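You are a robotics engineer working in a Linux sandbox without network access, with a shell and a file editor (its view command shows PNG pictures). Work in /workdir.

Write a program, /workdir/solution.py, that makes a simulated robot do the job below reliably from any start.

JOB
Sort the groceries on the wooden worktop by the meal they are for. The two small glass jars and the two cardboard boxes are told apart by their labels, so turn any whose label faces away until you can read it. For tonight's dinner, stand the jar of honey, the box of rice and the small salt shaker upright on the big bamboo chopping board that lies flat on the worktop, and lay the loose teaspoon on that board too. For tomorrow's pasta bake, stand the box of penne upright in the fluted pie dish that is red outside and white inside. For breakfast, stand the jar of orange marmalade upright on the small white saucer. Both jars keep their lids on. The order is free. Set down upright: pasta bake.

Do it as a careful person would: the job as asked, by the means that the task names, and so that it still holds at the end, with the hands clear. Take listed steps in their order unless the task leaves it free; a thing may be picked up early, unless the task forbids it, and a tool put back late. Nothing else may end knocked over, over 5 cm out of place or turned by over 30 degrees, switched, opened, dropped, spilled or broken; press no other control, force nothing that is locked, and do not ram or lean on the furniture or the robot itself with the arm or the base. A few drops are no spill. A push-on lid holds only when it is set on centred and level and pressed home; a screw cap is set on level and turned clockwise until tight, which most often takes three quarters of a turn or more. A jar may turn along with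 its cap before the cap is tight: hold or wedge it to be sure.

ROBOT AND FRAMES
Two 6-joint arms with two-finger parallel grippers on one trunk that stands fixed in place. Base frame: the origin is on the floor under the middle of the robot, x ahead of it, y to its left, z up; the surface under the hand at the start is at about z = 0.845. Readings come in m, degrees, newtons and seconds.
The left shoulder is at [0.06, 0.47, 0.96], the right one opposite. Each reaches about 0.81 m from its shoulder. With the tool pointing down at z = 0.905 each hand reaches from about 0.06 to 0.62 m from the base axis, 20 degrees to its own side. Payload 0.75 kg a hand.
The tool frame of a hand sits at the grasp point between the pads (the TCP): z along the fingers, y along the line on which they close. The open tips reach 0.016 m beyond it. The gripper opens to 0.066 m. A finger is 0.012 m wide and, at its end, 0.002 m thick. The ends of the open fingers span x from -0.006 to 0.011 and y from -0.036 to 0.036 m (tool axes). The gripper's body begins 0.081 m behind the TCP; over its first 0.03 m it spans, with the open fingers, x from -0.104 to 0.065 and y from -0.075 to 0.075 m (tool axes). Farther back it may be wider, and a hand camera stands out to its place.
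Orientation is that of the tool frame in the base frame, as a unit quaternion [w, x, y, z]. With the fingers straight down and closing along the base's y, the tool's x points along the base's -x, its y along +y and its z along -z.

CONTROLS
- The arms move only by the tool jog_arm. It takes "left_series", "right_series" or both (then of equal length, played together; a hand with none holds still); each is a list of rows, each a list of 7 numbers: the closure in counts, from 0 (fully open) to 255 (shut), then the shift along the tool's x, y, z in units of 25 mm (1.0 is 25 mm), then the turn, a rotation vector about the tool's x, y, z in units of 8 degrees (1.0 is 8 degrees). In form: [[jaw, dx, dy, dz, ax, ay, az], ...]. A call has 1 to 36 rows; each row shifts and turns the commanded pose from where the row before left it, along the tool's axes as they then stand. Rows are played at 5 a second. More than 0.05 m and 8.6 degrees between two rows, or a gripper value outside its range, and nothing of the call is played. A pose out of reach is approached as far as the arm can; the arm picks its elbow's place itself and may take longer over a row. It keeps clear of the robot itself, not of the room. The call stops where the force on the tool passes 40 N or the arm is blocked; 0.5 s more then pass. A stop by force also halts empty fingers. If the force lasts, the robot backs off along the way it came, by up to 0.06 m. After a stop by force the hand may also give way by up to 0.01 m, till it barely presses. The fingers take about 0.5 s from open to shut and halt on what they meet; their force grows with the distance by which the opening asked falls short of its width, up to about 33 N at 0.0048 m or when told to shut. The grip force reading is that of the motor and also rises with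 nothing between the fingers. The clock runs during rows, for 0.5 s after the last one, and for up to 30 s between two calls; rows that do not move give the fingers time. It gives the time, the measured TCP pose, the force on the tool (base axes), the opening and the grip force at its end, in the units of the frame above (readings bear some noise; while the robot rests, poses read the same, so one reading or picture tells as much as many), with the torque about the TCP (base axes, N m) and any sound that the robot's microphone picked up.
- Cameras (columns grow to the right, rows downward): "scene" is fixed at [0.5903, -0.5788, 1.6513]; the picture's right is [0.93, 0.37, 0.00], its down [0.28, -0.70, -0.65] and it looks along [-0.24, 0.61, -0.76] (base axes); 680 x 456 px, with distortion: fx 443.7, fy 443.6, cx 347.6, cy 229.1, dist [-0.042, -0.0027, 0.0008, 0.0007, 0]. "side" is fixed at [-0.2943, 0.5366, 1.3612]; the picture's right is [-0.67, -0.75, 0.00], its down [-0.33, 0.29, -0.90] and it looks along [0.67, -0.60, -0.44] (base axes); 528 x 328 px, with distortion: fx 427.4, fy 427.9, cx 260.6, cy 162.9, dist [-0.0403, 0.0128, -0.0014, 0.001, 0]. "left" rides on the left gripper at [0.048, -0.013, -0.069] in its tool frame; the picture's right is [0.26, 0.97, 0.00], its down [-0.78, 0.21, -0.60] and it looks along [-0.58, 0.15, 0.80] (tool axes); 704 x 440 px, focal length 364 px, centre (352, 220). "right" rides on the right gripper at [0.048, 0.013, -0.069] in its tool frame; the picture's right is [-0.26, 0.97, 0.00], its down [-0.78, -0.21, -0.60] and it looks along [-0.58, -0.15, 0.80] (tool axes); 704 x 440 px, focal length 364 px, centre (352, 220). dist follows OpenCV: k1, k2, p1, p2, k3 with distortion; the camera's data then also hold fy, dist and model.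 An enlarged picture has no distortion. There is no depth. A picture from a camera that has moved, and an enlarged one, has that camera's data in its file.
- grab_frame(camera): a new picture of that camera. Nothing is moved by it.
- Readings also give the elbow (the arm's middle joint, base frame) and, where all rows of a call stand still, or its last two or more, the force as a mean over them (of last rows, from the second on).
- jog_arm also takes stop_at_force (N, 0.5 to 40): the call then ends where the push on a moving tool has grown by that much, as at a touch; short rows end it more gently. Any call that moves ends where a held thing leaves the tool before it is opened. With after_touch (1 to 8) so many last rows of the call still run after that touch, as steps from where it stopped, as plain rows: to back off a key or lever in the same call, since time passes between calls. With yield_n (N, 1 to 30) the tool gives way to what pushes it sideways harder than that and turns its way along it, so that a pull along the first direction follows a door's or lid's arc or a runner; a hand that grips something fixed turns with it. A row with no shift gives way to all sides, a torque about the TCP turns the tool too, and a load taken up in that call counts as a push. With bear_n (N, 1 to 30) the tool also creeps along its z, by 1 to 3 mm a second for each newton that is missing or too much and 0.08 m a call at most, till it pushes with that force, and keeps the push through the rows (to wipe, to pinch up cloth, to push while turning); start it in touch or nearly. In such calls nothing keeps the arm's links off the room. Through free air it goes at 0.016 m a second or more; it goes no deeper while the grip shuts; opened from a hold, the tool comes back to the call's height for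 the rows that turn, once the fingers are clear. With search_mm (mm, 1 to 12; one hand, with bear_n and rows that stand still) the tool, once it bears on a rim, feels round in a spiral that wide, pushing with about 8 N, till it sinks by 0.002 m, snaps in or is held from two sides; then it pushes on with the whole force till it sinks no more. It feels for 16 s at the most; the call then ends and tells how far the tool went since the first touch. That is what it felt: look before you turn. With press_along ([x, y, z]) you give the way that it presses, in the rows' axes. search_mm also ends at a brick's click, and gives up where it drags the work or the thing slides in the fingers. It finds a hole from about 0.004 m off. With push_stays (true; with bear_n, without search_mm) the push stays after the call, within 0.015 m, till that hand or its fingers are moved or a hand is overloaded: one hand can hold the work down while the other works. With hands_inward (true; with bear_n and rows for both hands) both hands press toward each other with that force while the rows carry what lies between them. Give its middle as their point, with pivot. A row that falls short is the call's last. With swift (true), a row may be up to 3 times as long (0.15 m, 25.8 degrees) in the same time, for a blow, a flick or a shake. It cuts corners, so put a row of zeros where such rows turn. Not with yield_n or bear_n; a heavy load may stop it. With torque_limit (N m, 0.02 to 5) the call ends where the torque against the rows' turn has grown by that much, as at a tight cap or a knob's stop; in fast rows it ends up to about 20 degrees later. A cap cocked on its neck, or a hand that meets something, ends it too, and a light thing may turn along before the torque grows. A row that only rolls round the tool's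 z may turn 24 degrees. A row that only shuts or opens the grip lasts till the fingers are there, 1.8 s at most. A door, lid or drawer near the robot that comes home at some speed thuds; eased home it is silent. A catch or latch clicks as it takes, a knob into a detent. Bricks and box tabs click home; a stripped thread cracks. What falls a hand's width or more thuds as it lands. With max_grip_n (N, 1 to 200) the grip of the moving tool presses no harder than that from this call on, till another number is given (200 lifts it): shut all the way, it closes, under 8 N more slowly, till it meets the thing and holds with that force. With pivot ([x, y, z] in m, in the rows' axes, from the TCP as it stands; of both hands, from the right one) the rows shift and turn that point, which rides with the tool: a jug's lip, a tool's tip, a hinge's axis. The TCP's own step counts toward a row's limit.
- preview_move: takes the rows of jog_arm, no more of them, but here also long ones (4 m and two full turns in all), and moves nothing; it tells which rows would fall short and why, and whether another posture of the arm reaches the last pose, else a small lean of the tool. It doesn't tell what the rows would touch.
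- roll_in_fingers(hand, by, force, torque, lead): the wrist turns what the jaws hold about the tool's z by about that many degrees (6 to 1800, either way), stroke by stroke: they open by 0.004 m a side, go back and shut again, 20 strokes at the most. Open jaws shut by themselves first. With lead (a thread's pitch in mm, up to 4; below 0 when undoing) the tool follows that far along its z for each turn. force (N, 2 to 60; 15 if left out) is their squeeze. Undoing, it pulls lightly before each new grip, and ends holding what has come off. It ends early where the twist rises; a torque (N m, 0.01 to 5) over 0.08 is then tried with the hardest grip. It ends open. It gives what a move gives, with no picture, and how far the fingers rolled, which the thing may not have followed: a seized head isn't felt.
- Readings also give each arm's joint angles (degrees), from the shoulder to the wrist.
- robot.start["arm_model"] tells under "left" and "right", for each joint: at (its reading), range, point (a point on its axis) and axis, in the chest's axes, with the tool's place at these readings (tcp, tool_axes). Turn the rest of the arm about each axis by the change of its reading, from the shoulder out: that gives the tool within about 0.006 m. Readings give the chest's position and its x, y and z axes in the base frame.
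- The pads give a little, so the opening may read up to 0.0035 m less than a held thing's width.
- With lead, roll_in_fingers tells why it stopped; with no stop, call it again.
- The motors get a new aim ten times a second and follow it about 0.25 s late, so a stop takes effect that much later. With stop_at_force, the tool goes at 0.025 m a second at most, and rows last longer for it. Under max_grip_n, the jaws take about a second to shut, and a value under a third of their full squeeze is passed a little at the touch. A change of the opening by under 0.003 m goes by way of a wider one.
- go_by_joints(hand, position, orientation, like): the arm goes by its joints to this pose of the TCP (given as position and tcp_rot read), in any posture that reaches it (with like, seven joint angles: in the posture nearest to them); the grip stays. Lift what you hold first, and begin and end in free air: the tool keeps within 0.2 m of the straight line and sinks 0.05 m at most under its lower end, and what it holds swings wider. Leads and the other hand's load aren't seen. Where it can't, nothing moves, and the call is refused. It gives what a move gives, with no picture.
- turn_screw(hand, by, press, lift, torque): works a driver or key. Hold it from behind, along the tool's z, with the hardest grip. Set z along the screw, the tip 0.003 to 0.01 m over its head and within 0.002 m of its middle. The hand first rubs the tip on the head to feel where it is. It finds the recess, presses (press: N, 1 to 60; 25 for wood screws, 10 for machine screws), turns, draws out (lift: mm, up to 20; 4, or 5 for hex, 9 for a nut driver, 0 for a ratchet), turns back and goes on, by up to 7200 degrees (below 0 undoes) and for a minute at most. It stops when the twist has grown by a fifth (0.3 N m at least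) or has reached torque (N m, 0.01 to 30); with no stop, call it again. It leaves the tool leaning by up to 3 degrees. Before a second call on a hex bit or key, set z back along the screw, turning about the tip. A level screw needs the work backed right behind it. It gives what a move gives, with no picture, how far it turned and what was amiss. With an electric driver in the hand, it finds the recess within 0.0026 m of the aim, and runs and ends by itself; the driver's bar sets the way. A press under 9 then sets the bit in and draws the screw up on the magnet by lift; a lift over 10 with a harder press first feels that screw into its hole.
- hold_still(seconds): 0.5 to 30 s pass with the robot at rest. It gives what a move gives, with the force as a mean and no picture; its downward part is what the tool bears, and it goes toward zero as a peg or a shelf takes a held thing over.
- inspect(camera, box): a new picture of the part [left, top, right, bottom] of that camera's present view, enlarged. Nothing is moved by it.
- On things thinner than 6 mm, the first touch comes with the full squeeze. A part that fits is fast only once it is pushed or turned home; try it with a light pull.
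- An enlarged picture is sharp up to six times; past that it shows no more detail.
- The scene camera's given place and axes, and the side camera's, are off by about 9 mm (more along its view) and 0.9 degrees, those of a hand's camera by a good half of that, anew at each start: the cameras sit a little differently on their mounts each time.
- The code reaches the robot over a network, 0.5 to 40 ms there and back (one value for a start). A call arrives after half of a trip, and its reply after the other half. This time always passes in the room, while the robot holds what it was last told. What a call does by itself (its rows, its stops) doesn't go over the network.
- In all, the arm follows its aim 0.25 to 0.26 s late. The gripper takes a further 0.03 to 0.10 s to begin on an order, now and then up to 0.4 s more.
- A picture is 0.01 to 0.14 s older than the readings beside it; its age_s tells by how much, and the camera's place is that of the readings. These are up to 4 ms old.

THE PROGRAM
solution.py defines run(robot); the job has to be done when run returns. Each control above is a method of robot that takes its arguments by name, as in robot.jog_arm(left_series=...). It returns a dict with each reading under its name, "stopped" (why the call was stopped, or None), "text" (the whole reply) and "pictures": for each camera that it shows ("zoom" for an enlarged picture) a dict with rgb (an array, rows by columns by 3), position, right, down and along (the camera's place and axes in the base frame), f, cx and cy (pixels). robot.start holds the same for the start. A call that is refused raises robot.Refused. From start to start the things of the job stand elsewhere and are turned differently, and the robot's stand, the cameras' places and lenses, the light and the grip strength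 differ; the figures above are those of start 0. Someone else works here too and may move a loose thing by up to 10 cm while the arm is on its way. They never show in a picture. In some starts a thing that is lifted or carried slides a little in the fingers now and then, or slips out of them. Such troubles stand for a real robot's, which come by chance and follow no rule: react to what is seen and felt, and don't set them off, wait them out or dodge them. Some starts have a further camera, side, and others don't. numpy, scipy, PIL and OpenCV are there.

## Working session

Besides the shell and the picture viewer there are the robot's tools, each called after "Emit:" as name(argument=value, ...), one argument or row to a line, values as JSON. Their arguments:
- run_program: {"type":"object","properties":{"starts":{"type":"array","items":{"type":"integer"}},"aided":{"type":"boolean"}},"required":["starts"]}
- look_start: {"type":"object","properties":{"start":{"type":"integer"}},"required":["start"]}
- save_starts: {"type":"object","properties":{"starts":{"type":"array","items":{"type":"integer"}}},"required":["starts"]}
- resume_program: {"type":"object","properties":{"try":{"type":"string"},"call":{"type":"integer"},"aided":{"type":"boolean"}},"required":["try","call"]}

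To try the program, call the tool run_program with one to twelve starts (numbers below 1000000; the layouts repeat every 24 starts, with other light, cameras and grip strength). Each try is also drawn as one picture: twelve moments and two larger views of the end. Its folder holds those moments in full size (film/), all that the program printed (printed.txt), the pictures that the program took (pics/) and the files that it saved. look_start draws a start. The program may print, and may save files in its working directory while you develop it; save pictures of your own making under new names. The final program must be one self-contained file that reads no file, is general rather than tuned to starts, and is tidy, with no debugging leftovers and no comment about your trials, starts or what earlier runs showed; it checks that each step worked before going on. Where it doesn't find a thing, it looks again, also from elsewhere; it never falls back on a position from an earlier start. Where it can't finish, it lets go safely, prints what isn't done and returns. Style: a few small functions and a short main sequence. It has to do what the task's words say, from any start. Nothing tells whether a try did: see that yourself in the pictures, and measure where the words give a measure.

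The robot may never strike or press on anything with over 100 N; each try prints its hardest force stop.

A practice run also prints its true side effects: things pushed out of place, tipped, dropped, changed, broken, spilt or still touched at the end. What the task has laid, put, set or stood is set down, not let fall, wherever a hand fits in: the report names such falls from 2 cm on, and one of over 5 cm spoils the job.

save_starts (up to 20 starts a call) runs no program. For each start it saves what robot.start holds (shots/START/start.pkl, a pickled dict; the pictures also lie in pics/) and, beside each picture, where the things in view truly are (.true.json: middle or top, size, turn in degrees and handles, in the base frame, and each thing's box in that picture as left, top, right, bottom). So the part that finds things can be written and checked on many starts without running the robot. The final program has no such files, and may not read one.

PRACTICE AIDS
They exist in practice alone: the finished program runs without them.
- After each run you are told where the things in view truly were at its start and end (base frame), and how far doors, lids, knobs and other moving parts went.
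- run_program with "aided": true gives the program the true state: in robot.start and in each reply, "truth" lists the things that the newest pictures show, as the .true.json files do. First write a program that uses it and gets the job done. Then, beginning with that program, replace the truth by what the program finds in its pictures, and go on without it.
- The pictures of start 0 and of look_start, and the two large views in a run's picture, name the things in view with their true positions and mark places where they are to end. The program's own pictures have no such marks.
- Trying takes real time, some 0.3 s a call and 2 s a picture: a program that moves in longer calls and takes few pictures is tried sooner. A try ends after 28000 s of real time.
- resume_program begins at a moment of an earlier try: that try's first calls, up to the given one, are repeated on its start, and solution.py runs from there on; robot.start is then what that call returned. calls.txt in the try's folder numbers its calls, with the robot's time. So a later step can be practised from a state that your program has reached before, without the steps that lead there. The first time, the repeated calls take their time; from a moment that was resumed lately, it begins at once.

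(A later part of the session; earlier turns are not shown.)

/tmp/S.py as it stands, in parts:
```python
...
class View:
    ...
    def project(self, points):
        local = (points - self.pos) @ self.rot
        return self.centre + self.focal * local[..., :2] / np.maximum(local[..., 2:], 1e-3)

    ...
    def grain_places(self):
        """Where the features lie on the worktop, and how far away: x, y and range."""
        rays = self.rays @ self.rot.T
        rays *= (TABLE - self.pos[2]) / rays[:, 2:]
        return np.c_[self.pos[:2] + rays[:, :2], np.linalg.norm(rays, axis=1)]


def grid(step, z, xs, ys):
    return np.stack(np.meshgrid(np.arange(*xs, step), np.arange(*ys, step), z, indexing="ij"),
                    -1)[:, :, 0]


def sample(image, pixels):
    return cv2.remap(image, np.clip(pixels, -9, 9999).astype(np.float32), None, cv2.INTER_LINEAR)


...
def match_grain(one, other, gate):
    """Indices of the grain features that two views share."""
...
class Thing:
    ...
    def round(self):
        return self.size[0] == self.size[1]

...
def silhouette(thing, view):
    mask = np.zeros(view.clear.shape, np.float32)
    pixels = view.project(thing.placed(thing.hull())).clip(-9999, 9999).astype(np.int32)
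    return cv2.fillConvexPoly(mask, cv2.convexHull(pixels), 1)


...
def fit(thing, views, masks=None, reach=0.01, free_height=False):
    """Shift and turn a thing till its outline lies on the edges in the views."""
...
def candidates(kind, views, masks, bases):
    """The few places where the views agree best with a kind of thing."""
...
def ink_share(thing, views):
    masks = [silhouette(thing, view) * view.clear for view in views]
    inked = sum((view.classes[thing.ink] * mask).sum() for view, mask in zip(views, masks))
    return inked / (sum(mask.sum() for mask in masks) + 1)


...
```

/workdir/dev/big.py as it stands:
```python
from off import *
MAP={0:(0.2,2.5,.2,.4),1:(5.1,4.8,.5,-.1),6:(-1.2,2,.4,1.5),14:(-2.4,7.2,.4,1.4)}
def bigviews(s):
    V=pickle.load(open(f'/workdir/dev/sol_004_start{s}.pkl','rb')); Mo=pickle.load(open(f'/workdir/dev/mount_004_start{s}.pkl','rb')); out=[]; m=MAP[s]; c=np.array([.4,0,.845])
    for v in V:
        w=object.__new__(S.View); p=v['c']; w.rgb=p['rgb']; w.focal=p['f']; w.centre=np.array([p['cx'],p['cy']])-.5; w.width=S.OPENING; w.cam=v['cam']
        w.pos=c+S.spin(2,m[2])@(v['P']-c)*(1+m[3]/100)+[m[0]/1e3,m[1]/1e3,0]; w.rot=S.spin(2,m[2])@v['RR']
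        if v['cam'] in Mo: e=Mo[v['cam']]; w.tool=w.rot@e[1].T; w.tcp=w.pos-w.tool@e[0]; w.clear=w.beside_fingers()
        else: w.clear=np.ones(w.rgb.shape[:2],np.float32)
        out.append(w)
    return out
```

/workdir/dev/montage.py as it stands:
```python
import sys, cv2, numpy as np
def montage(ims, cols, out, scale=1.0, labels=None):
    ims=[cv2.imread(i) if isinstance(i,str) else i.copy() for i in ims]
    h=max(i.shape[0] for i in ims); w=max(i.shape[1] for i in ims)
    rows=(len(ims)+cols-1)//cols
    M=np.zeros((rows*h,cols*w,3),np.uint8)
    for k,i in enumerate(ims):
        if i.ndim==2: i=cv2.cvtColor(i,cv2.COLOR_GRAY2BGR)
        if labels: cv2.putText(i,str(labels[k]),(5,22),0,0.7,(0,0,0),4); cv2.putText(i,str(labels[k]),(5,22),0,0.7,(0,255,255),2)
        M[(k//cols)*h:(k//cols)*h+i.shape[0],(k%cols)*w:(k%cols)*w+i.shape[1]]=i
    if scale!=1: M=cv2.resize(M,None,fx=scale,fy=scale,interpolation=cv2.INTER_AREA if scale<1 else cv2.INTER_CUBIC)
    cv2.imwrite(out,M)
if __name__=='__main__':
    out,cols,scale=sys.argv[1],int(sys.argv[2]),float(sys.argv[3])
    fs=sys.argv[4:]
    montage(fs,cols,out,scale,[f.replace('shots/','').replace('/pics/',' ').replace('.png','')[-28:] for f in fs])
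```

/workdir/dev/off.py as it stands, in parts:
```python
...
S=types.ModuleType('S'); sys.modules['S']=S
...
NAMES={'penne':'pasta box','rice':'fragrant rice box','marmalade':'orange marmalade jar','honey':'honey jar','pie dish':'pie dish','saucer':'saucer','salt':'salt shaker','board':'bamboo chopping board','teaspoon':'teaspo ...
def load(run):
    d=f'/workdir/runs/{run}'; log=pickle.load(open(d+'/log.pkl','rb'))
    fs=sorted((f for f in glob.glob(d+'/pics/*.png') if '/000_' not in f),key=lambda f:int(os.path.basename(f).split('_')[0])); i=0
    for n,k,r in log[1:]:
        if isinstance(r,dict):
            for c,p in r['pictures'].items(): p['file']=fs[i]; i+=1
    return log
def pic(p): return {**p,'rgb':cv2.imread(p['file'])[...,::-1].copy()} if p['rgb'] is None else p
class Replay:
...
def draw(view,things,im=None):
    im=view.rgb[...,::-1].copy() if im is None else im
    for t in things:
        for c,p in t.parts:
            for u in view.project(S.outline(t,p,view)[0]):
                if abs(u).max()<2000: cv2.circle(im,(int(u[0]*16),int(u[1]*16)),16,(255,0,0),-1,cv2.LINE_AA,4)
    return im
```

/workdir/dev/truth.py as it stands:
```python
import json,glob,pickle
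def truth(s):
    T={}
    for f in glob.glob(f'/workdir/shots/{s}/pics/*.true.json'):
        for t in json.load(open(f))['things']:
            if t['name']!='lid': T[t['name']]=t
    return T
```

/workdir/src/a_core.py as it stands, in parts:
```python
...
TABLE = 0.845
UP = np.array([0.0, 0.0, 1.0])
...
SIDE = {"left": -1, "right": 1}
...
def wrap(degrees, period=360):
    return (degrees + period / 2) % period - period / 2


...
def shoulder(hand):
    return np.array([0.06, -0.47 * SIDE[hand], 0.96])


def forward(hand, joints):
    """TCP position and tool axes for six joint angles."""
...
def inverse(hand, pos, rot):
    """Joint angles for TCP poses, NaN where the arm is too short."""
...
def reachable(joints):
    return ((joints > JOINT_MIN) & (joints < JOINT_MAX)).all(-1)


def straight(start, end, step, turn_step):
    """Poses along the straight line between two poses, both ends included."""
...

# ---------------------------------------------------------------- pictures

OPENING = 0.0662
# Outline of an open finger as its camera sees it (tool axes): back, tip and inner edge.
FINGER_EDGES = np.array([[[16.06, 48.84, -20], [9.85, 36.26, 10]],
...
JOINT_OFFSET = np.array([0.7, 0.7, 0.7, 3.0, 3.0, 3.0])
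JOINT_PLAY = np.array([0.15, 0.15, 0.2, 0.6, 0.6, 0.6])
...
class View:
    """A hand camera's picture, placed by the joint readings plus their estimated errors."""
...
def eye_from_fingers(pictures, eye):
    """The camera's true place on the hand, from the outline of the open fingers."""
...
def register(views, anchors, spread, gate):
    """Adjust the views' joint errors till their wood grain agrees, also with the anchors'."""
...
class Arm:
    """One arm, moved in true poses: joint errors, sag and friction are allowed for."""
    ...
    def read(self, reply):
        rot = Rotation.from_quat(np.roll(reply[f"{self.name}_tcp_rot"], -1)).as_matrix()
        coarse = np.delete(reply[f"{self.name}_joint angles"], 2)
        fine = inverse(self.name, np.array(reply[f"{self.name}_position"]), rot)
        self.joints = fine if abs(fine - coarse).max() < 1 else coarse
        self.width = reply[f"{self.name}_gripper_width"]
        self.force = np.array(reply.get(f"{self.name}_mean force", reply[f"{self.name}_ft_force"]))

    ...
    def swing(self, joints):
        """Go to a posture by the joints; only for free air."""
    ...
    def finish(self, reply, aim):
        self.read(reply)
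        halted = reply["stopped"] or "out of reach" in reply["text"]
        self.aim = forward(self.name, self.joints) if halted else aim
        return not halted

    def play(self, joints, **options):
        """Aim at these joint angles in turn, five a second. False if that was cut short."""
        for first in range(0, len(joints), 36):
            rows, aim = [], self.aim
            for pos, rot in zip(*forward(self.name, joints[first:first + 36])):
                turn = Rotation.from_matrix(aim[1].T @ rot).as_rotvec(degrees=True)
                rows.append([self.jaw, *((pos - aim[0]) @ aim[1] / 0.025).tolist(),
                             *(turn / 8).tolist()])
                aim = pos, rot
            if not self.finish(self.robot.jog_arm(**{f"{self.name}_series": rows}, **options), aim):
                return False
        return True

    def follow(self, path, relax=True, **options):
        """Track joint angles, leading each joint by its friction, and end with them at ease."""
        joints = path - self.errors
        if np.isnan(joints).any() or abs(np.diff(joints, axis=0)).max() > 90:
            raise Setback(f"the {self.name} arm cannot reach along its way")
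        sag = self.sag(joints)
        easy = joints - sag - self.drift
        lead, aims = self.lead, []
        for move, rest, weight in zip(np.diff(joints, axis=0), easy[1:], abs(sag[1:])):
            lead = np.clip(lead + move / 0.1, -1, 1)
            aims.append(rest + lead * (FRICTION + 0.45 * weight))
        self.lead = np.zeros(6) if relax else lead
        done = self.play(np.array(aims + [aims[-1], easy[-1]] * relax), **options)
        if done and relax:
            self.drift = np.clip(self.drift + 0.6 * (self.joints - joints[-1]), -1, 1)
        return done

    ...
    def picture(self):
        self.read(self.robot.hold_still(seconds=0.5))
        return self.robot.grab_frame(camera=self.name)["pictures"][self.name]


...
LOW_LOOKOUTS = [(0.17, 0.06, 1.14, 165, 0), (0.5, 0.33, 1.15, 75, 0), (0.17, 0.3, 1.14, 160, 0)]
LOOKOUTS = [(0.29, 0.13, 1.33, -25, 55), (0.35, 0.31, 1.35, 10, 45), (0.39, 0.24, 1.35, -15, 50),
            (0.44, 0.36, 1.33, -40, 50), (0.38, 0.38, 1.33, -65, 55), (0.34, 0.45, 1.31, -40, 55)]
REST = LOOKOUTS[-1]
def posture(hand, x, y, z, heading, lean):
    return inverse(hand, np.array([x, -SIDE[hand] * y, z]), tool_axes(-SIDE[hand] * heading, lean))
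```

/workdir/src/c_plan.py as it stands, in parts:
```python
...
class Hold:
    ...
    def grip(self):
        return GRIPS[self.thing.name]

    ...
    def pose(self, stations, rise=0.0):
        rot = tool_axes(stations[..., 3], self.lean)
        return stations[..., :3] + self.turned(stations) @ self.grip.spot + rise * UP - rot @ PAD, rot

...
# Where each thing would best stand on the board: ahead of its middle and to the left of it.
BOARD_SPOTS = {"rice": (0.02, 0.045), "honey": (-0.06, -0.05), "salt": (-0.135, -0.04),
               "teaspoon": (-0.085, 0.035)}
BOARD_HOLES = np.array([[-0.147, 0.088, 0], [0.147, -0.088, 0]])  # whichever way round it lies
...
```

```bash
cd /workdir; python3 - <<'E'
p='src/c_plan.py'; s=open(p).read()
s=s.replace('''BOARD_SPOTS = {"rice": (0.02, 0.045), "honey": (-0.06, -0.05), "salt": (-0.135, -0.04),
               "teaspoon": (-0.085, 0.035)}''','''BOARD_SPOTS = {"rice": (0.06, 0), "honey": (-0.045, 0.058), "salt": (-0.045, -0.065),
               "teaspoon": (-0.142, -0.025)}''')
open(p,'w').write(s)
p='src/a_core.py'; s=open(p).read()
old=s[s.index("    def play(self"):s.index("    def follow(self")]
new='''    def play(self, joints, **options):
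        """Aim at these joint angles in turn, five a second. False if that was cut short."""
        aims = [self.aim]
        for aim in zip(*forward(self.name, joints)):
            aims += list(zip(*straight(aims[-1], aim, 0.045, 8)))[1:]
        rows = [[self.jaw, *((pos - old_pos) @ old_rot / 0.025).tolist(),
                 *(Rotation.from_matrix(old_rot.T @ rot).as_rotvec(degrees=True) / 8).tolist()]
                for (old_pos, old_rot), (pos, rot) in zip(aims, aims[1:])]
        for first in range(0, len(rows), 36):
            reply = self.robot.jog_arm(**{f"{self.name}_series": rows[first:first + 36]}, **options)
            if not self.finish(reply, aims[:first + 37][-1]):
                return False
        return True

'''
s=s.replace(old,new)
s=s.replace('''

# ---------------------------------------------------------------- pictures
''','''

def way_up(hand, joints):
    """Joint angles that lift the hand over everything: straight up, else by the shoulder."""
    path = [joints]
    while (pose := forward(hand, path[-1]))[0][2] < TABLE + 0.32 and len(path) < 40:
        step = inverse(hand, pose[0] + 0.025 * UP, pose[1])
        smooth = reachable(step) and abs(step - path[-1]).max() < 10
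        path.append(step if smooth else path[-1] - [0, 2.5, 0, 0, 0, 0])
    return np.array(path)


# ---------------------------------------------------------------- pictures
''')
open(p,'w').write(s)
E
cat > dev/t_survey.py <<'E'

def run(robot):
    arms=[Arm(robot,h) for h in SIDE]; views=[]
    for arm in arms:
        p=way_up(arm.name,arm.joints); arm.follow(p); print('up',arm.joints-p[-1])
        arm.swing(posture(arm.name,*REST))
    for arm in arms:
        shots=[]
        for l in LOW_LOOKOUTS+LOOKOUTS:
            q=posture(arm.name,*l)
            try: arm.swing(q)
            except robot.Refused as e: print(l,e); continue
            p=arm.picture(); shots.append((p,arm.joints)); print((arm.joints-q).round(1))
        e=arm.eye; arm.eye=eye_from_fingers([s[0] for s in shots[-6:]],arm.eye)
        for p,j in shots: arm.joints=j; views.append(View(arm,p))
    n=len(views)//2; S=np.kron(np.ones((n,n)),np.diag(JOINT_OFFSET**2))+np.kron(np.eye(n),np.diag(JOINT_PLAY**2))
    print(register(views,[],block_diag(S,S),0.12))
    for arm in arms:
        E=np.array([v.errors for v in views if v.arm is arm]); print(E.mean(0).round(2),E.std(0).round(2),arm.eye[0]); arm.errors=E.mean(0)
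    L,R=arms
    L.swing(posture('left',0.4,0.15,1.15,0,0)); L.grip(255); R.swing(posture('right',0.4,0.1,1.2,-90,100)); L.picture(); R.picture()
    L.swing(posture('left',0.4,0.15,1.15,90,0)); L.picture(); R.picture()
E
cd dev; python3 - <<'E'
from off import *
for l in S.LOW_LOOKOUTS+S.LOOKOUTS+[(0.4,0.15,1.15,0,0),(0.4,0.1,1.2,-90,100),(0.4,0.15,1.15,90,0)]: q=S.posture('left',*l); print(l,q,S.reachable(q))
for s in range(24):
    T=truth(s); print(s,[int(S.wrap(T[S_]['yaw']-90-180)) for S_ in('honey jar','orange marmalade jar','pasta box','fragrant rice box')],end='; ')
E
cd ..; cat src/a_core.py dev/t_survey.py dev/wrap.py > solution.py
```

```text
(0.17, 0.06, 1.14, 165, 0) [ 74.982  17.22   51.108  -0.    111.672  59.982] True
(0.5, 0.33, 1.15, 75, 0) [ 17.65   34.426  19.672   0.    125.902 -87.35 ] False
(0.17, 0.3, 1.14, 160, 0) [ 57.095 -27.358 100.722  -0.    106.636  37.095] True
(0.29, 0.13, 1.33, -25, 55) [  73.207   -2.884   55.552  -37.808   85.053 -143.485] True
(0.35, 0.31, 1.35, 10, 45) [  50.717   -2.948   43.322  -40.523  108.34  -143.471] True
(0.39, 0.24, 1.35, -15, 50) [  46.256   -0.411   43.817  -23.424   90.974 -159.109] True
(0.44, 0.36, 1.33, -40, 50) [  2.542  -4.725  54.313  27.8    87.347 152.382] True
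(0.38, 0.38, 1.33, -65, 55) [-13.074  -8.06   61.39   55.002 101.933 126.668] True
(0.34, 0.45, 1.31, -40, 55) [-28.831 -24.921  81.007  49.997  94.275 129.101] True
(0.4, 0.15, 1.15, 0, 0) [43.264    nan    nan    nan    nan    nan] False
(0.4, 0.1, 1.2, -90, 100) [ 27.013   6.695  99.901 108.535  67.724  67.317] True
(0.4, 0.15, 1.15, 90, 0) [43.264    nan    nan    nan    nan    nan] False
0 [-6, -129, -178, 13]; 1 [-100, 12, 0, -55]; 2 [105, 7, -173, 106]; 3 [0, 74, -16, 138]; 4 [90, 98, 0, 149]; 5 [92, -69, 177, -161]; 6 [61, 136, 0, 152]; 7 [107, -112, 0, -115]; 8 [4, 176, 0, 7]; 9 [-83, -85, 0, 13]; 10 [0, -155, -5, -17]; 11 [9, 106, 0, -123]; 12 [0, -99, 173, 78]; 13 [7, -31, 0, 8]; 14 [-91, -6, -179, 90]; 15 [0, -168, 0, -7]; 16 [51, -52, 0, 0]; 17 [63, 10, 0, 172]; 18 [-178, -175, 0, -88]; 19 [75, -142, 177, 112]; 20 [0, -117, 94, 80]; 21 [0, -31, 0, -16]; 22 [92, -112, 0, 147]; 23 [-96, -92, 167, -173]; 
```

```bash
cd /workdir; sed -i 's/(0.5, 0.33, 1.15, 75, 0)/(0.43, 0.35, 1.15, 78, 0)/' src/a_core.py; sed -i "s/'left',0.4,0.15,1.15/'left',0.35,0.25,1.14/g; s/'right',0.4,0.1,1.2,-90,100/'right',0.35,0.0,1.24,-90,115/" dev/t_survey.py; cd dev; python3 - <<'E'
from off import *
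for l in S.LOW_LOOKOUTS+[(0.35,0.25,1.14,0,0),(0.35,0.0,1.24,-90,115),(0.35,0.25,1.14,90,0)]: q=S.posture('left',*l); print(l,q,S.reachable(q))
E
cd ..; cat src/a_core.py dev/t_survey.py dev/wrap.py > solution.py
```

```text
(0.17, 0.06, 1.14, 165, 0) [ 74.982  17.22   51.108  -0.    111.672  59.982] True
(0.43, 0.35, 1.15, 78, 0) [ 17.969   9.311  60.548   0.    110.14  -84.031] True
(0.17, 0.3, 1.14, 160, 0) [ 57.095 -27.358 100.722  -0.    106.636  37.095] True
(0.35, 0.25, 1.14, 0, 0) [  37.185    3.125   70.734    0.     106.141 -142.815] True
(0.35, 0.0, 1.24, -90, 115) [ 44.902  12.22   94.237 132.418  60.407  51.37 ] True
(0.35, 0.25, 1.14, 90, 0) [ 37.185   3.125  70.734   0.    106.141 -52.815] True
```

Emit:
run_program(
  starts=[6],
  aided=true,
)

```text
start 6: the program ran to its end; ended at 79 s after 61 calls; force stops 0; side effects: none; picture: runs/007_start6/film.png
truly, at the start (base frame, m): honey jar middle [0.438, 0.147, 0.893], turned -29.0 degrees; bamboo chopping board middle [0.69, 0.17, 0.854], turned -90.0 degrees; fragrant rice box middle [0.411, 0.312, 0.93], turned 62.0 degrees; salt shaker middle [0.519, -0.001, 0.889], turned -2.0 degrees; teaspoon middle [0.36, 0.13, 0.852], turned -90.0 degrees; pasta box middle [0.52, -0.16, 0.94], turned -90.0 degrees; pie dish middle [0.691, -0.122, 0.867], turned 1.0 degrees; orange marmalade jar middle [0.386, -0.269, 0.896], turned 46.0 degrees; saucer middle [0.4, -0.05, 0.855], turned -90.0 degrees; lid middle [0.438, 0.147, 0.937], turned -29.0 degrees; lid middle [0.386, -0.269, 0.944], turned 46.0 degrees
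truly, at the end (base frame, m): honey jar middle [0.438, 0.147, 0.893], turned -29.0 degrees; bamboo chopping board middle [0.69, 0.17, 0.854], turned -90.0 degrees; fragrant rice box middle [0.411, 0.312, 0.93], turned 62.0 degrees; salt shaker middle [0.519, -0.001, 0.889], turned -2.0 degrees; teaspoon middle [0.36, 0.13, 0.852], turned -90.0 degrees; pasta box middle [0.52, -0.16, 0.94], turned -90.0 degrees; pie dish middle [0.691, -0.122, 0.867], turned 1.0 degrees; orange marmalade jar middle [0.386, -0.269, 0.896], turned 46.0 degrees; saucer middle [0.4, -0.05, 0.855], turned -90.0 degrees; lid middle [0.438, 0.147, 0.937], turned -29.0 degrees; spray bottle trigger middle [0.615, -0.508, 1.07], turned to -0.0 degrees (shut 0.0, open 20.0); lid middle [0.386, -0.269, 0.944], turned 46.0 degrees; egg middle [0.4, 0.56, 0.866], turned -90.0 degrees
truly, parts that move: spray bottle trigger turns from 0 (shut) to 20 (open) degrees: -0 at the start, -0 to -0 on the way, -0 at the end
up [ 0.0421 -0.8256 -0.2333 -0.0985  0.0772 -0.0019]
up [ 0.0358 -0.5288 -0.2743  0.1197  0.0961  0.0888]
[-0.1 -0.6  0.4  0.1 -0.1  0.3]
[ 0.   1.1 -0.4  0.2  0.3  0.3]
[-0.1  0.7 -0.5  0.   0.1 -0.2]
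[ 0.  -0.8  0.5 -0.   0.2  0.2]
[ 0.1 -0.7  0.4  0.3 -0.3 -0.1]
[ 0.1 -0.6 -0.1  0.   0.6  0.4]
[ 0.1  0.7 -0.5 -0.1  0.2 -0.1]
[ 0.2  0.4 -0.1 -0.5 -0.4  0.2]
[ 0.2  0.6 -0.7  0.   0.4 -0. ]
[-0.1 -0.8  0.3 -0.  -0.1  0.5]
[ 0.3  1.4 -0.5  0.   0.3  0.5]
[-0.4  0.7 -0.3  0.1  0.2 -0.6]
[-0.3 -1.   0.5  0.5 -0.   0.2]
[ 0.3 -0.8  0.9 -0.1 -0.6  0.1]
[ 0.3 -1.  -0.  -0.2  0.1  0.4]
[ 0.1  0.8 -0.3 -0.1  0.1 -0.3]
[ 0.2  1.1 -0.5 -0.3 -0.   0.1]
[-0.1  0.7 -0.3  0.4  0.3 -0.4]
9775
[-1.41 -0.6  -0.83  0.7   3.58  1.25] [0.12 0.29 0.32 1.01 0.34 0.67] [ 0.0433 -0.0077 -0.0643]
[ 0.76 -0.79  0.19 -1.17  0.79 -2.96] [0.09 0.13 0.16 0.72 0.21 0.25] [ 0.0509  0.0138 -0.0778]
Traceback (most recent call last):
  File "solution.py", line 425, in run
    try: _run(L)
         ~~~~^^^
  File "solution.py", line 402, in run
    L.swing(posture('left',0.35,0.25,1.14,0,0)); L.grip(255); R.swing(posture('right',0.35,0.0,1.24,-90,115)); L.picture(); R.picture()
                                                              ~~~~~~~^^^^^^^^^^^^^^^^^^^^^^^^^^^^^^^^^^^^^^^^
  File "solution.py", line 317, in swing
    reply = self.robot.go_by_joints(
  File "solution.py", line 413, in f
    try: r=getattr(s._r,n)(**k)
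           ~~~~~~~~~~~~~~~^^^^^
Refused: it found no way there; nothing moved

real s 66 cpu 9
```

```bash
cd /workdir/dev; cat > t1.py <<'E'
from off import *
run=sys.argv[1]; s=int(run.split('start')[1])
log=load(run); rb=Replay(run); arms={h:S.Arm(rb,h) for h in S.SIDE}; views=[]
for h,arm in arms.items():
    sh=[(pic(r['pictures'][h]),log[i-1][2]) for i,(n,k,r) in enumerate(log) if n=='grab_frame' and h in r['pictures']][:9]
    arm.eye=S.eye_from_fingers([s[0] for s in sh[3:]],arm.eye)
    for p,r in sh: arm.read(r); views.append(S.View(arm,p))
n=9; C=np.kron(np.ones((n,n)),np.diag(S.JOINT_OFFSET**2))+np.kron(np.eye(n),np.diag(S.JOINT_PLAY**2))
print(S.register(views,[],S.block_diag(C,C),0.12)); print(np.array([v.errors for v in views]))
T=truth(s%24); masks=[v.clear for v in views]; found=[]
for kind in S.KINDS:
    t0=time.time(); t=T[NAMES[kind.name]]; print(kind.name); L=[]
    for c in S.candidates(kind,views,masks,[] if kind.floor else found):
        f=S.fit(c,views,masks); e=(f.pos[:2]-t['centre'][:2])*1e3; L.append((np.hypot(*e),f))
        print('   cand %.2f fit %.2f ink %.3f'%(c.match,f.match,S.ink_share(f,views) if f.ink else 0),e.round(1),round(S.wrap(f.yaw-t['yaw']),1))
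    f=min(L,key=lambda a:a[0])[1]; found.append(f); print('   %.1fs'%(time.time()-t0))
    if f.name!='board': masks=[m*(1-cv2.dilate(S.silhouette(f,v),np.ones((5,5)))) for m,v in zip(masks,views)]
montage([draw(views[i],found) for i in (0,1,2,9,10,11,3,8,17)],3,'/workdir/view/a.jpg',0.9)
E
python3 t1.py 007_start6
```

```text
9775
[[-1.107 -0.865 -1.201  2.632  3.844  1.74 ]
 [-1.537 -0.023 -0.215 -0.041  3.717  0.706]
 [-1.486 -0.545 -1.036  1.605  4.408  1.148]
 [-1.403 -1.127 -1.289  1.702  3.353  0.462]
 [-1.346 -0.656 -0.881  0.325  3.356  0.382]
 [-1.39  -0.68  -0.901  0.815  3.501  0.751]
 [-1.502 -0.436 -0.514 -0.001  3.319  1.759]
 [-1.422 -0.468 -0.575 -0.099  3.322  2.26 ]
 [-1.475 -0.601 -0.859 -0.636  3.434  1.996]
 [ 0.788 -0.894  0.217  0.311  1.011 -2.709]
 [ 0.685 -0.592  0.456 -1.771  0.784 -3.236]
 [ 0.647 -0.627  0.084 -0.799  1.267 -2.944]
 [ 0.892 -1.     0.015 -0.522  0.84  -3.227]
 [ 0.767 -0.793  0.231 -1.158  0.64  -3.243]
 [ 0.72  -0.856  0.206 -0.95   0.674 -3.174]
 [ 0.732 -0.68   0.322 -1.714  0.567 -2.739]
 [ 0.924 -0.757  0.26  -1.915  0.565 -2.584]
 [ 0.669 -0.913 -0.097 -1.972  0.806 -2.766]]
penne
   cand 0.35 fit 0.24 ink 0.056 [-9.5 -7.3] -179.5
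   cand 0.29 fit 0.20 ink 0.003 [-119.5  485.5] 153.1
   cand 0.16 fit 0.05 ink 0.000 [-275.9  632.5] 103.5
   cand 0.16 fit 0.10 ink 0.000 [ 102.6 -364.8] 81.8
   1.1s
rice
   cand 0.28 fit 0.47 ink 0.019 [-14.7  10. ] 0.8
   cand 0.14 fit 0.16 ink 0.095 [ 279.4 -869.7] 66.6
   cand 0.13 fit 0.03 ink 0.000 [-180.8 -745.6] 15.7
   cand 0.13 fit 0.03 ink 0.000 [-196.7  105.5] 29.1
   1.1s
marmalade
   cand 0.70 fit 0.40 ink 0.105 [-7.2 -4.8] -46.0
   cand 0.60 fit 0.25 ink 0.003 [ 37.8 425.2] -46.0
   cand 0.10 fit 0.04 ink 0.000 [188.3  68.7] -46.0
   cand 0.10 fit 0.07 ink 0.000 [428.8 815.2] -46.0
   0.3s
honey
   cand 0.71 fit 0.40 ink 0.166 [-12.2   8.5] 29.0
   cand 0.11 fit 0.07 ink 0.140 [383.3 409.7] 29.0
   cand 0.09 fit 0.07 ink 0.001 [ 123.8 -519. ] 29.0
   cand 0.09 fit 0.06 ink 0.002 [ 122.3 -299. ] 29.0
   0.3s
pie dish
   cand 0.72 fit 0.38 ink 0.025 [-10.1  -2.7] -1.0
   cand 0.34 fit 0.06 ink 0.000 [ -57.2 -436.5] -1.0
   cand 0.27 fit 0.02 ink 0.001 [-465.5  606.8] -1.0
   cand 0.26 fit 0.08 ink 0.007 [-254.7   77. ] -1.0
   0.3s
saucer
   cand 0.72 fit 0.41 ink 0.000 [-11.2  -7.5] 90.0
   cand 0.36 fit 0.08 ink 0.000 [-167.  -418.3] 90.0
   cand 0.33 fit 0.10 ink 0.000 [ 260.9 -530.5] 90.0
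   cand 0.30 fit 0.09 ink 0.000 [-180.7  512.5] 90.0
   0.3s
salt
   cand 0.30 fit 0.30 ink 0.000 [-10.2   7.2] 2.0
   cand 0.18 fit 0.07 ink 0.000 [432.4 -89.6] 2.0
   cand 0.17 fit 0.09 ink 0.000 [  84.4 -486. ] 2.0
   cand 0.14 fit 0.10 ink 0.000 [ 163.7 -526.8] 2.0
   0.5s
board
   cand 0.39 fit 0.07 ink 0.000 [-24.7 -17.8] 108.4
   cand 0.38 fit 0.06 ink 0.000 [-415.5  -57.5] -179.6
   cand 0.38 fit 0.03 ink 0.000 [-100.     7.9] -157.2
   cand 0.34 fit 0.05 ink 0.000 [-127.9  -68.1] 142.4
   0.6s
teaspoon
   cand 0.43 fit 0.48 ink 0.000 [-15.    7.5] 1.0
   cand 0.22 fit 0.12 ink 0.000 [ 29.3 -96.9] -132.3
   cand 0.18 fit 0.15 ink 0.000 [ -67.9 -229.3] -3.1
   cand 0.18 fit 0.14 ink 0.000 [ -67.9 -182.3] -174.9
   1.5s
```

View /workdir/view/a.jpg

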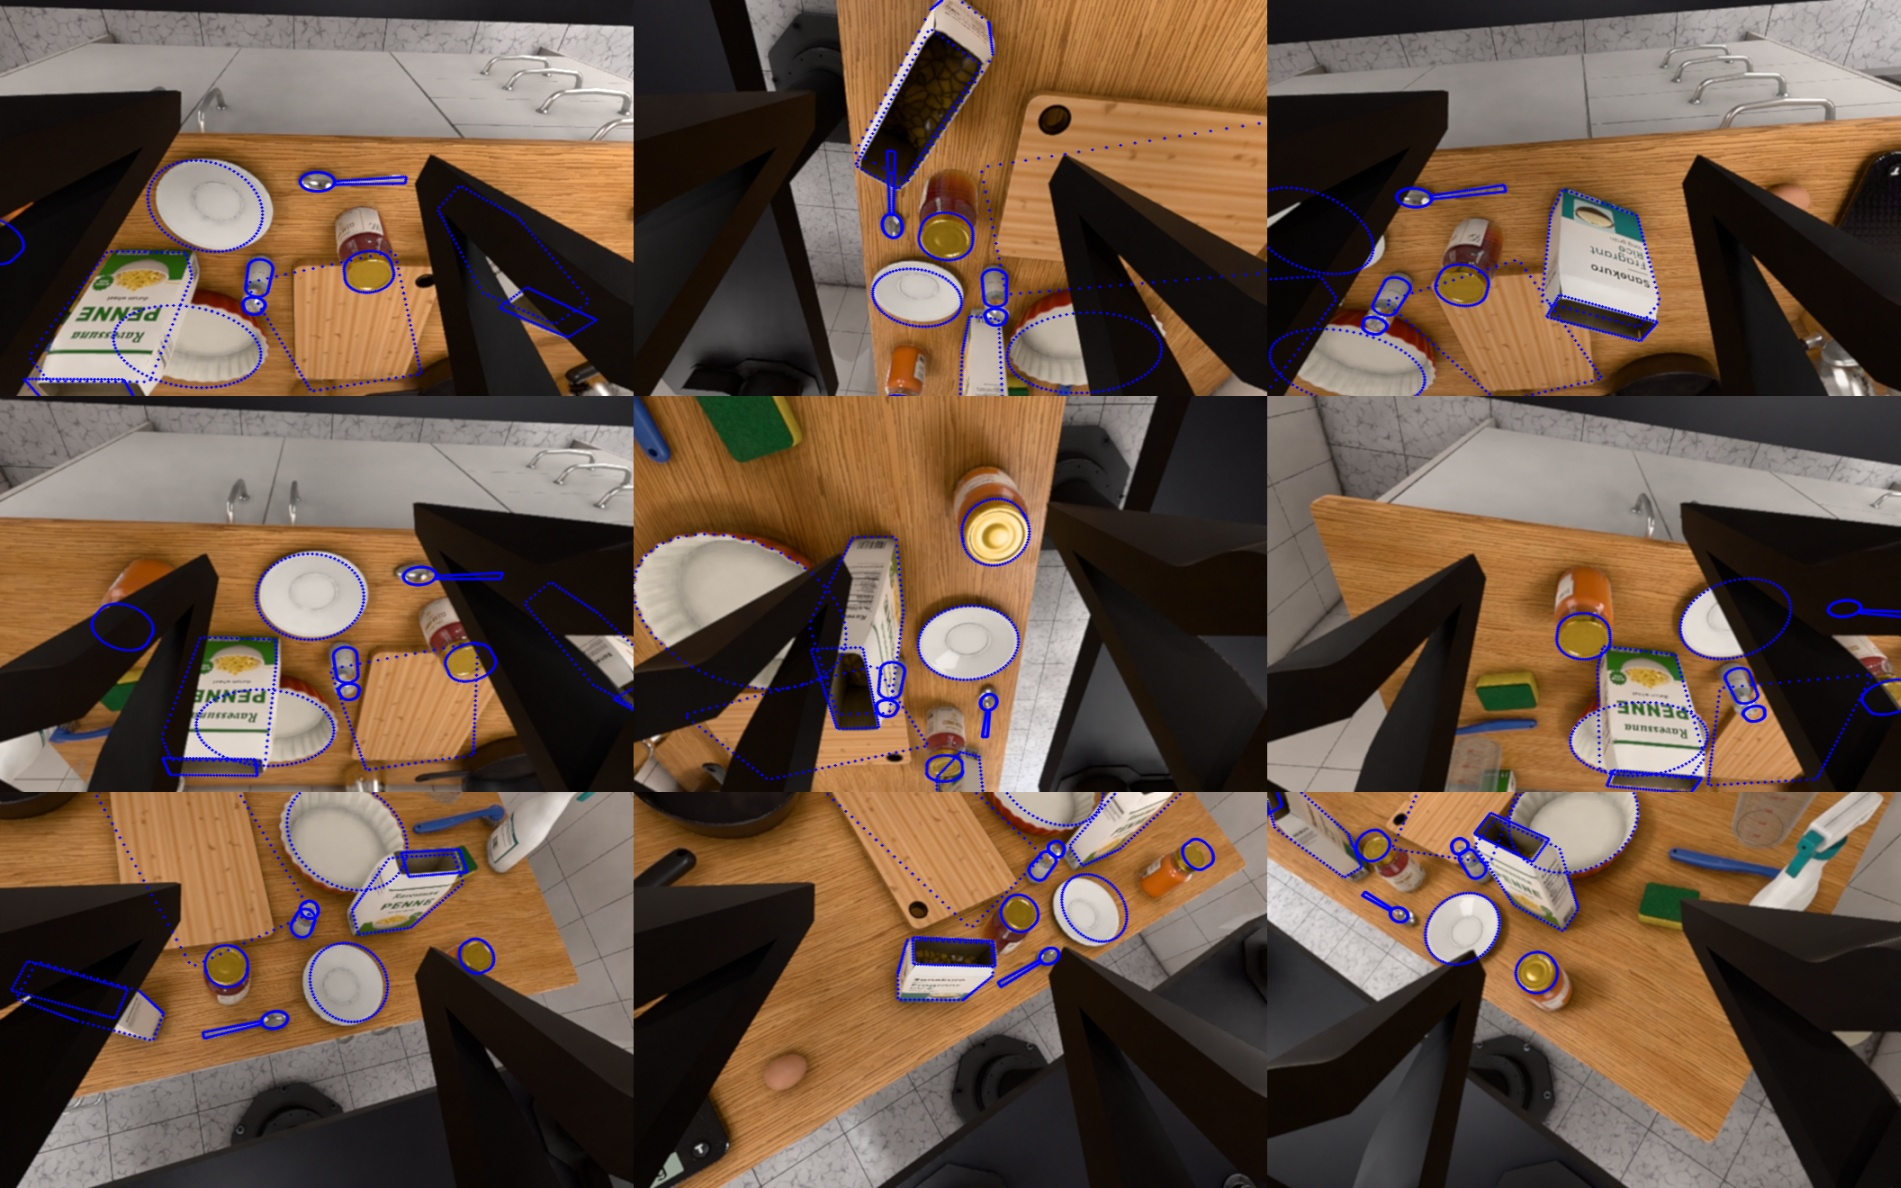

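```bash
cd /workdir/dev; cat > t7.py <<'E'
from off import *
run=sys.argv[1]; s=int(run.split('start')[1])
log=load(run); rb=Replay(run); arms={h:S.Arm(rb,h) for h in S.SIDE}; views=[]
for h,arm in arms.items():
    sh=[(pic(r['pictures'][h]),log[i-1][2]) for i,(n,k,r) in enumerate(log) if n=='grab_frame' and h in r['pictures']][:9]
    e=arm.eye; arm.eye=S.eye_from_fingers([s[0] for s in sh[3:]],arm.eye); print((arm.eye[0]-e[0])*1e3,S.Rotation.from_matrix(arm.eye[1]@e[1].T).as_rotvec(degrees=True))
    for p,r in sh: arm.read(r); views.append(S.View(arm,p))
n=9; C=np.kron(np.ones((n,n)),np.diag(S.JOINT_OFFSET**2))+np.kron(np.eye(n),np.diag(S.JOINT_PLAY**2))
L={(i,k):S.match_grain(views[i],views[k],.12) for i in range(18) for k in range(i+1,18)}
print(S.register(views,[],S.block_diag(C,C),0.12),[len(v.rays) for v in views])
M=np.zeros((18,18))
for (i,k),(a,b) in L.items():
    M[i,k]=len(a)
    if len(a): M[k,i]=np.median(np.linalg.norm(views[i].grain_places()[a,:2]-views[k].grain_places()[b,:2],axis=1))*1e3
for i in range(18): print(' '.join(('%5d'%M[i,k] if k>i else '%5.1f'%M[i,k]) if M[i,k] else '    .' for k in range(18)))
E
python3 t7.py 007_start6
```

```text
[-4.673  5.6    4.532] [ 0.19  -0.199 -0.107]
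[ 2.625  2.008 -8.009] [-0.549 -0.193 -0.445]
9775 [877, 1344, 1004, 711, 1231, 991, 1409, 1411, 1098, 916, 1152, 923, 912, 1033, 1013, 1162, 1184, 788]
    .    55   107    54    75    94    49    79    71    51     .    13    40    36    35    22     .     .
  0.8     .    23    36    27    35    46    35    44    15     .     .    19    12    13     .     .     .
  0.6   0.8     .    67    92    77   104    85   167    21     .     .    19    19    19     .     .     .
  1.0   1.2   0.9     .    91   101    53    55    49    30     .    12    48    32    38    23    17    14
  0.9   1.1   0.8   0.8     .   239   268   293   224    26     .     .    53    52    48    26     .     .
  1.0   1.2   0.7   0.7   0.6     .   123   162   115    26     .     .    66    49    51    27    14    12
  1.3   1.5   1.2   1.4   1.1   0.8     .   532   314    30     .    12    61    45    46    27    16    12
  0.9   1.8   0.9   1.1   0.9   0.7   0.4     .   334    23     .     .    54    36    38    27    15    13
  1.0   1.0   1.0   2.2   1.0   0.8   0.6   0.5     .    30     .     .    44    35    34    29    17    12
  4.0  11.0   2.9   2.5   1.9   2.9   3.2   4.6   2.6     .    35    74    61    63    55    40    60    35
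    .     .     .     .     .     .     .     .     .   1.1     .    31    35    57    37    74    68    35
  4.4     .     .   4.6     .     .   4.5     .     .   1.1   0.6     .    43    82    69   100   128   115
  3.5   2.8   2.9   1.0   0.8   1.2   1.3   1.2   1.1   2.1   1.3   1.5     .   146   113    59    52    39
  3.5   1.9   2.7   2.9   1.1   1.0   1.1   1.1   1.1   1.0   0.5   1.3   0.9     .   195   187   194   138
  4.1   2.5   2.7   1.0   0.8   1.3   1.2   1.1   1.1   1.7   0.8   1.2   2.0   0.7     .   138   120    78
  6.4     .     .   1.6   1.4   2.1   1.4   1.4   1.4   1.1   1.2   1.6   4.8   0.8   0.9     .   421   294
    .     .     .   2.6     .   1.4   2.1   1.5   1.2   1.5   0.9   1.3   1.6   0.8   1.0   0.5     .   275
    .     .     .   2.8     .   2.5   2.0   1.8   1.7   1.2   1.1   1.4   2.9   0.7   0.8   0.6   0.5     .
```

```bash
cd /workdir/dev; cat > t8.py <<'E'
from off import *
from big import bigviews
def views_of(run,n):
    log=load(run); rb=Replay(run); arms={h:S.Arm(rb,h) for h in S.SIDE}; views=[]
    for h,arm in arms.items():
        sh=[(pic(r['pictures'][h]),log[i-1][2]) for i,(m,k,r) in enumerate(log) if m=='grab_frame' and h in r['pictures']][:n]
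        arm.eye=S.eye_from_fingers([s[0] for s in sh[-6:]],arm.eye)
        for p,r in sh: arm.read(r); views.append(S.View(arm,p))
    C=np.kron(np.ones((n,n)),np.diag(S.JOINT_OFFSET**2))+np.kron(np.eye(n),np.diag(S.JOINT_PLAY**2))
    S.register(views,[],S.block_diag(C,C),0.12); return views
ims=[]
for run,n,idx in (('007_start6',9,(0,4,6,13)),('006_start0',6,(1,3,7,8))):
    V=views_of(run,n)
    for i in idx:
        v=V[i]; G=S.grid(.001,.845,(.15,.95),(-.5,.6)); P=v.project(G); im=S.sample(v.rgb,P).astype(np.float32); w=S.sample(v.classes['wood']*v.clear,P)>.8
        sm=cv2.GaussianBlur(im,(0,0),3)+1; ch=np.log(sm[...,2]/sm[...,0]); ch-=np.median(ch[w]); br=np.log(sm[...,0]); br-=np.median(br[w])
        hu=(sm[...,1]-sm[...,2])/(sm[...,0]-sm[...,2]+.1); hu-=np.median(hu[w])
        g=cv2.GaussianBlur(im[...,1],(0,0),1); gx,gy=np.gradient(g); a=cv2.GaussianBlur(gx*gx,(0,0),5); b=cv2.GaussianBlur(gy*gy,(0,0),5); o=(a-b)/(a+b+1e-3)
        ims+=[im[...,::-1].astype(np.uint8)]+[(np.clip(128+x,0,255)*w).astype(np.uint8) for x in (ch*300,br*300,hu*1500,o*127)]
montage(ims,5,'/workdir/view/a.jpg',0.3)
E
python3 t8.py
```

```text
(no output)
```

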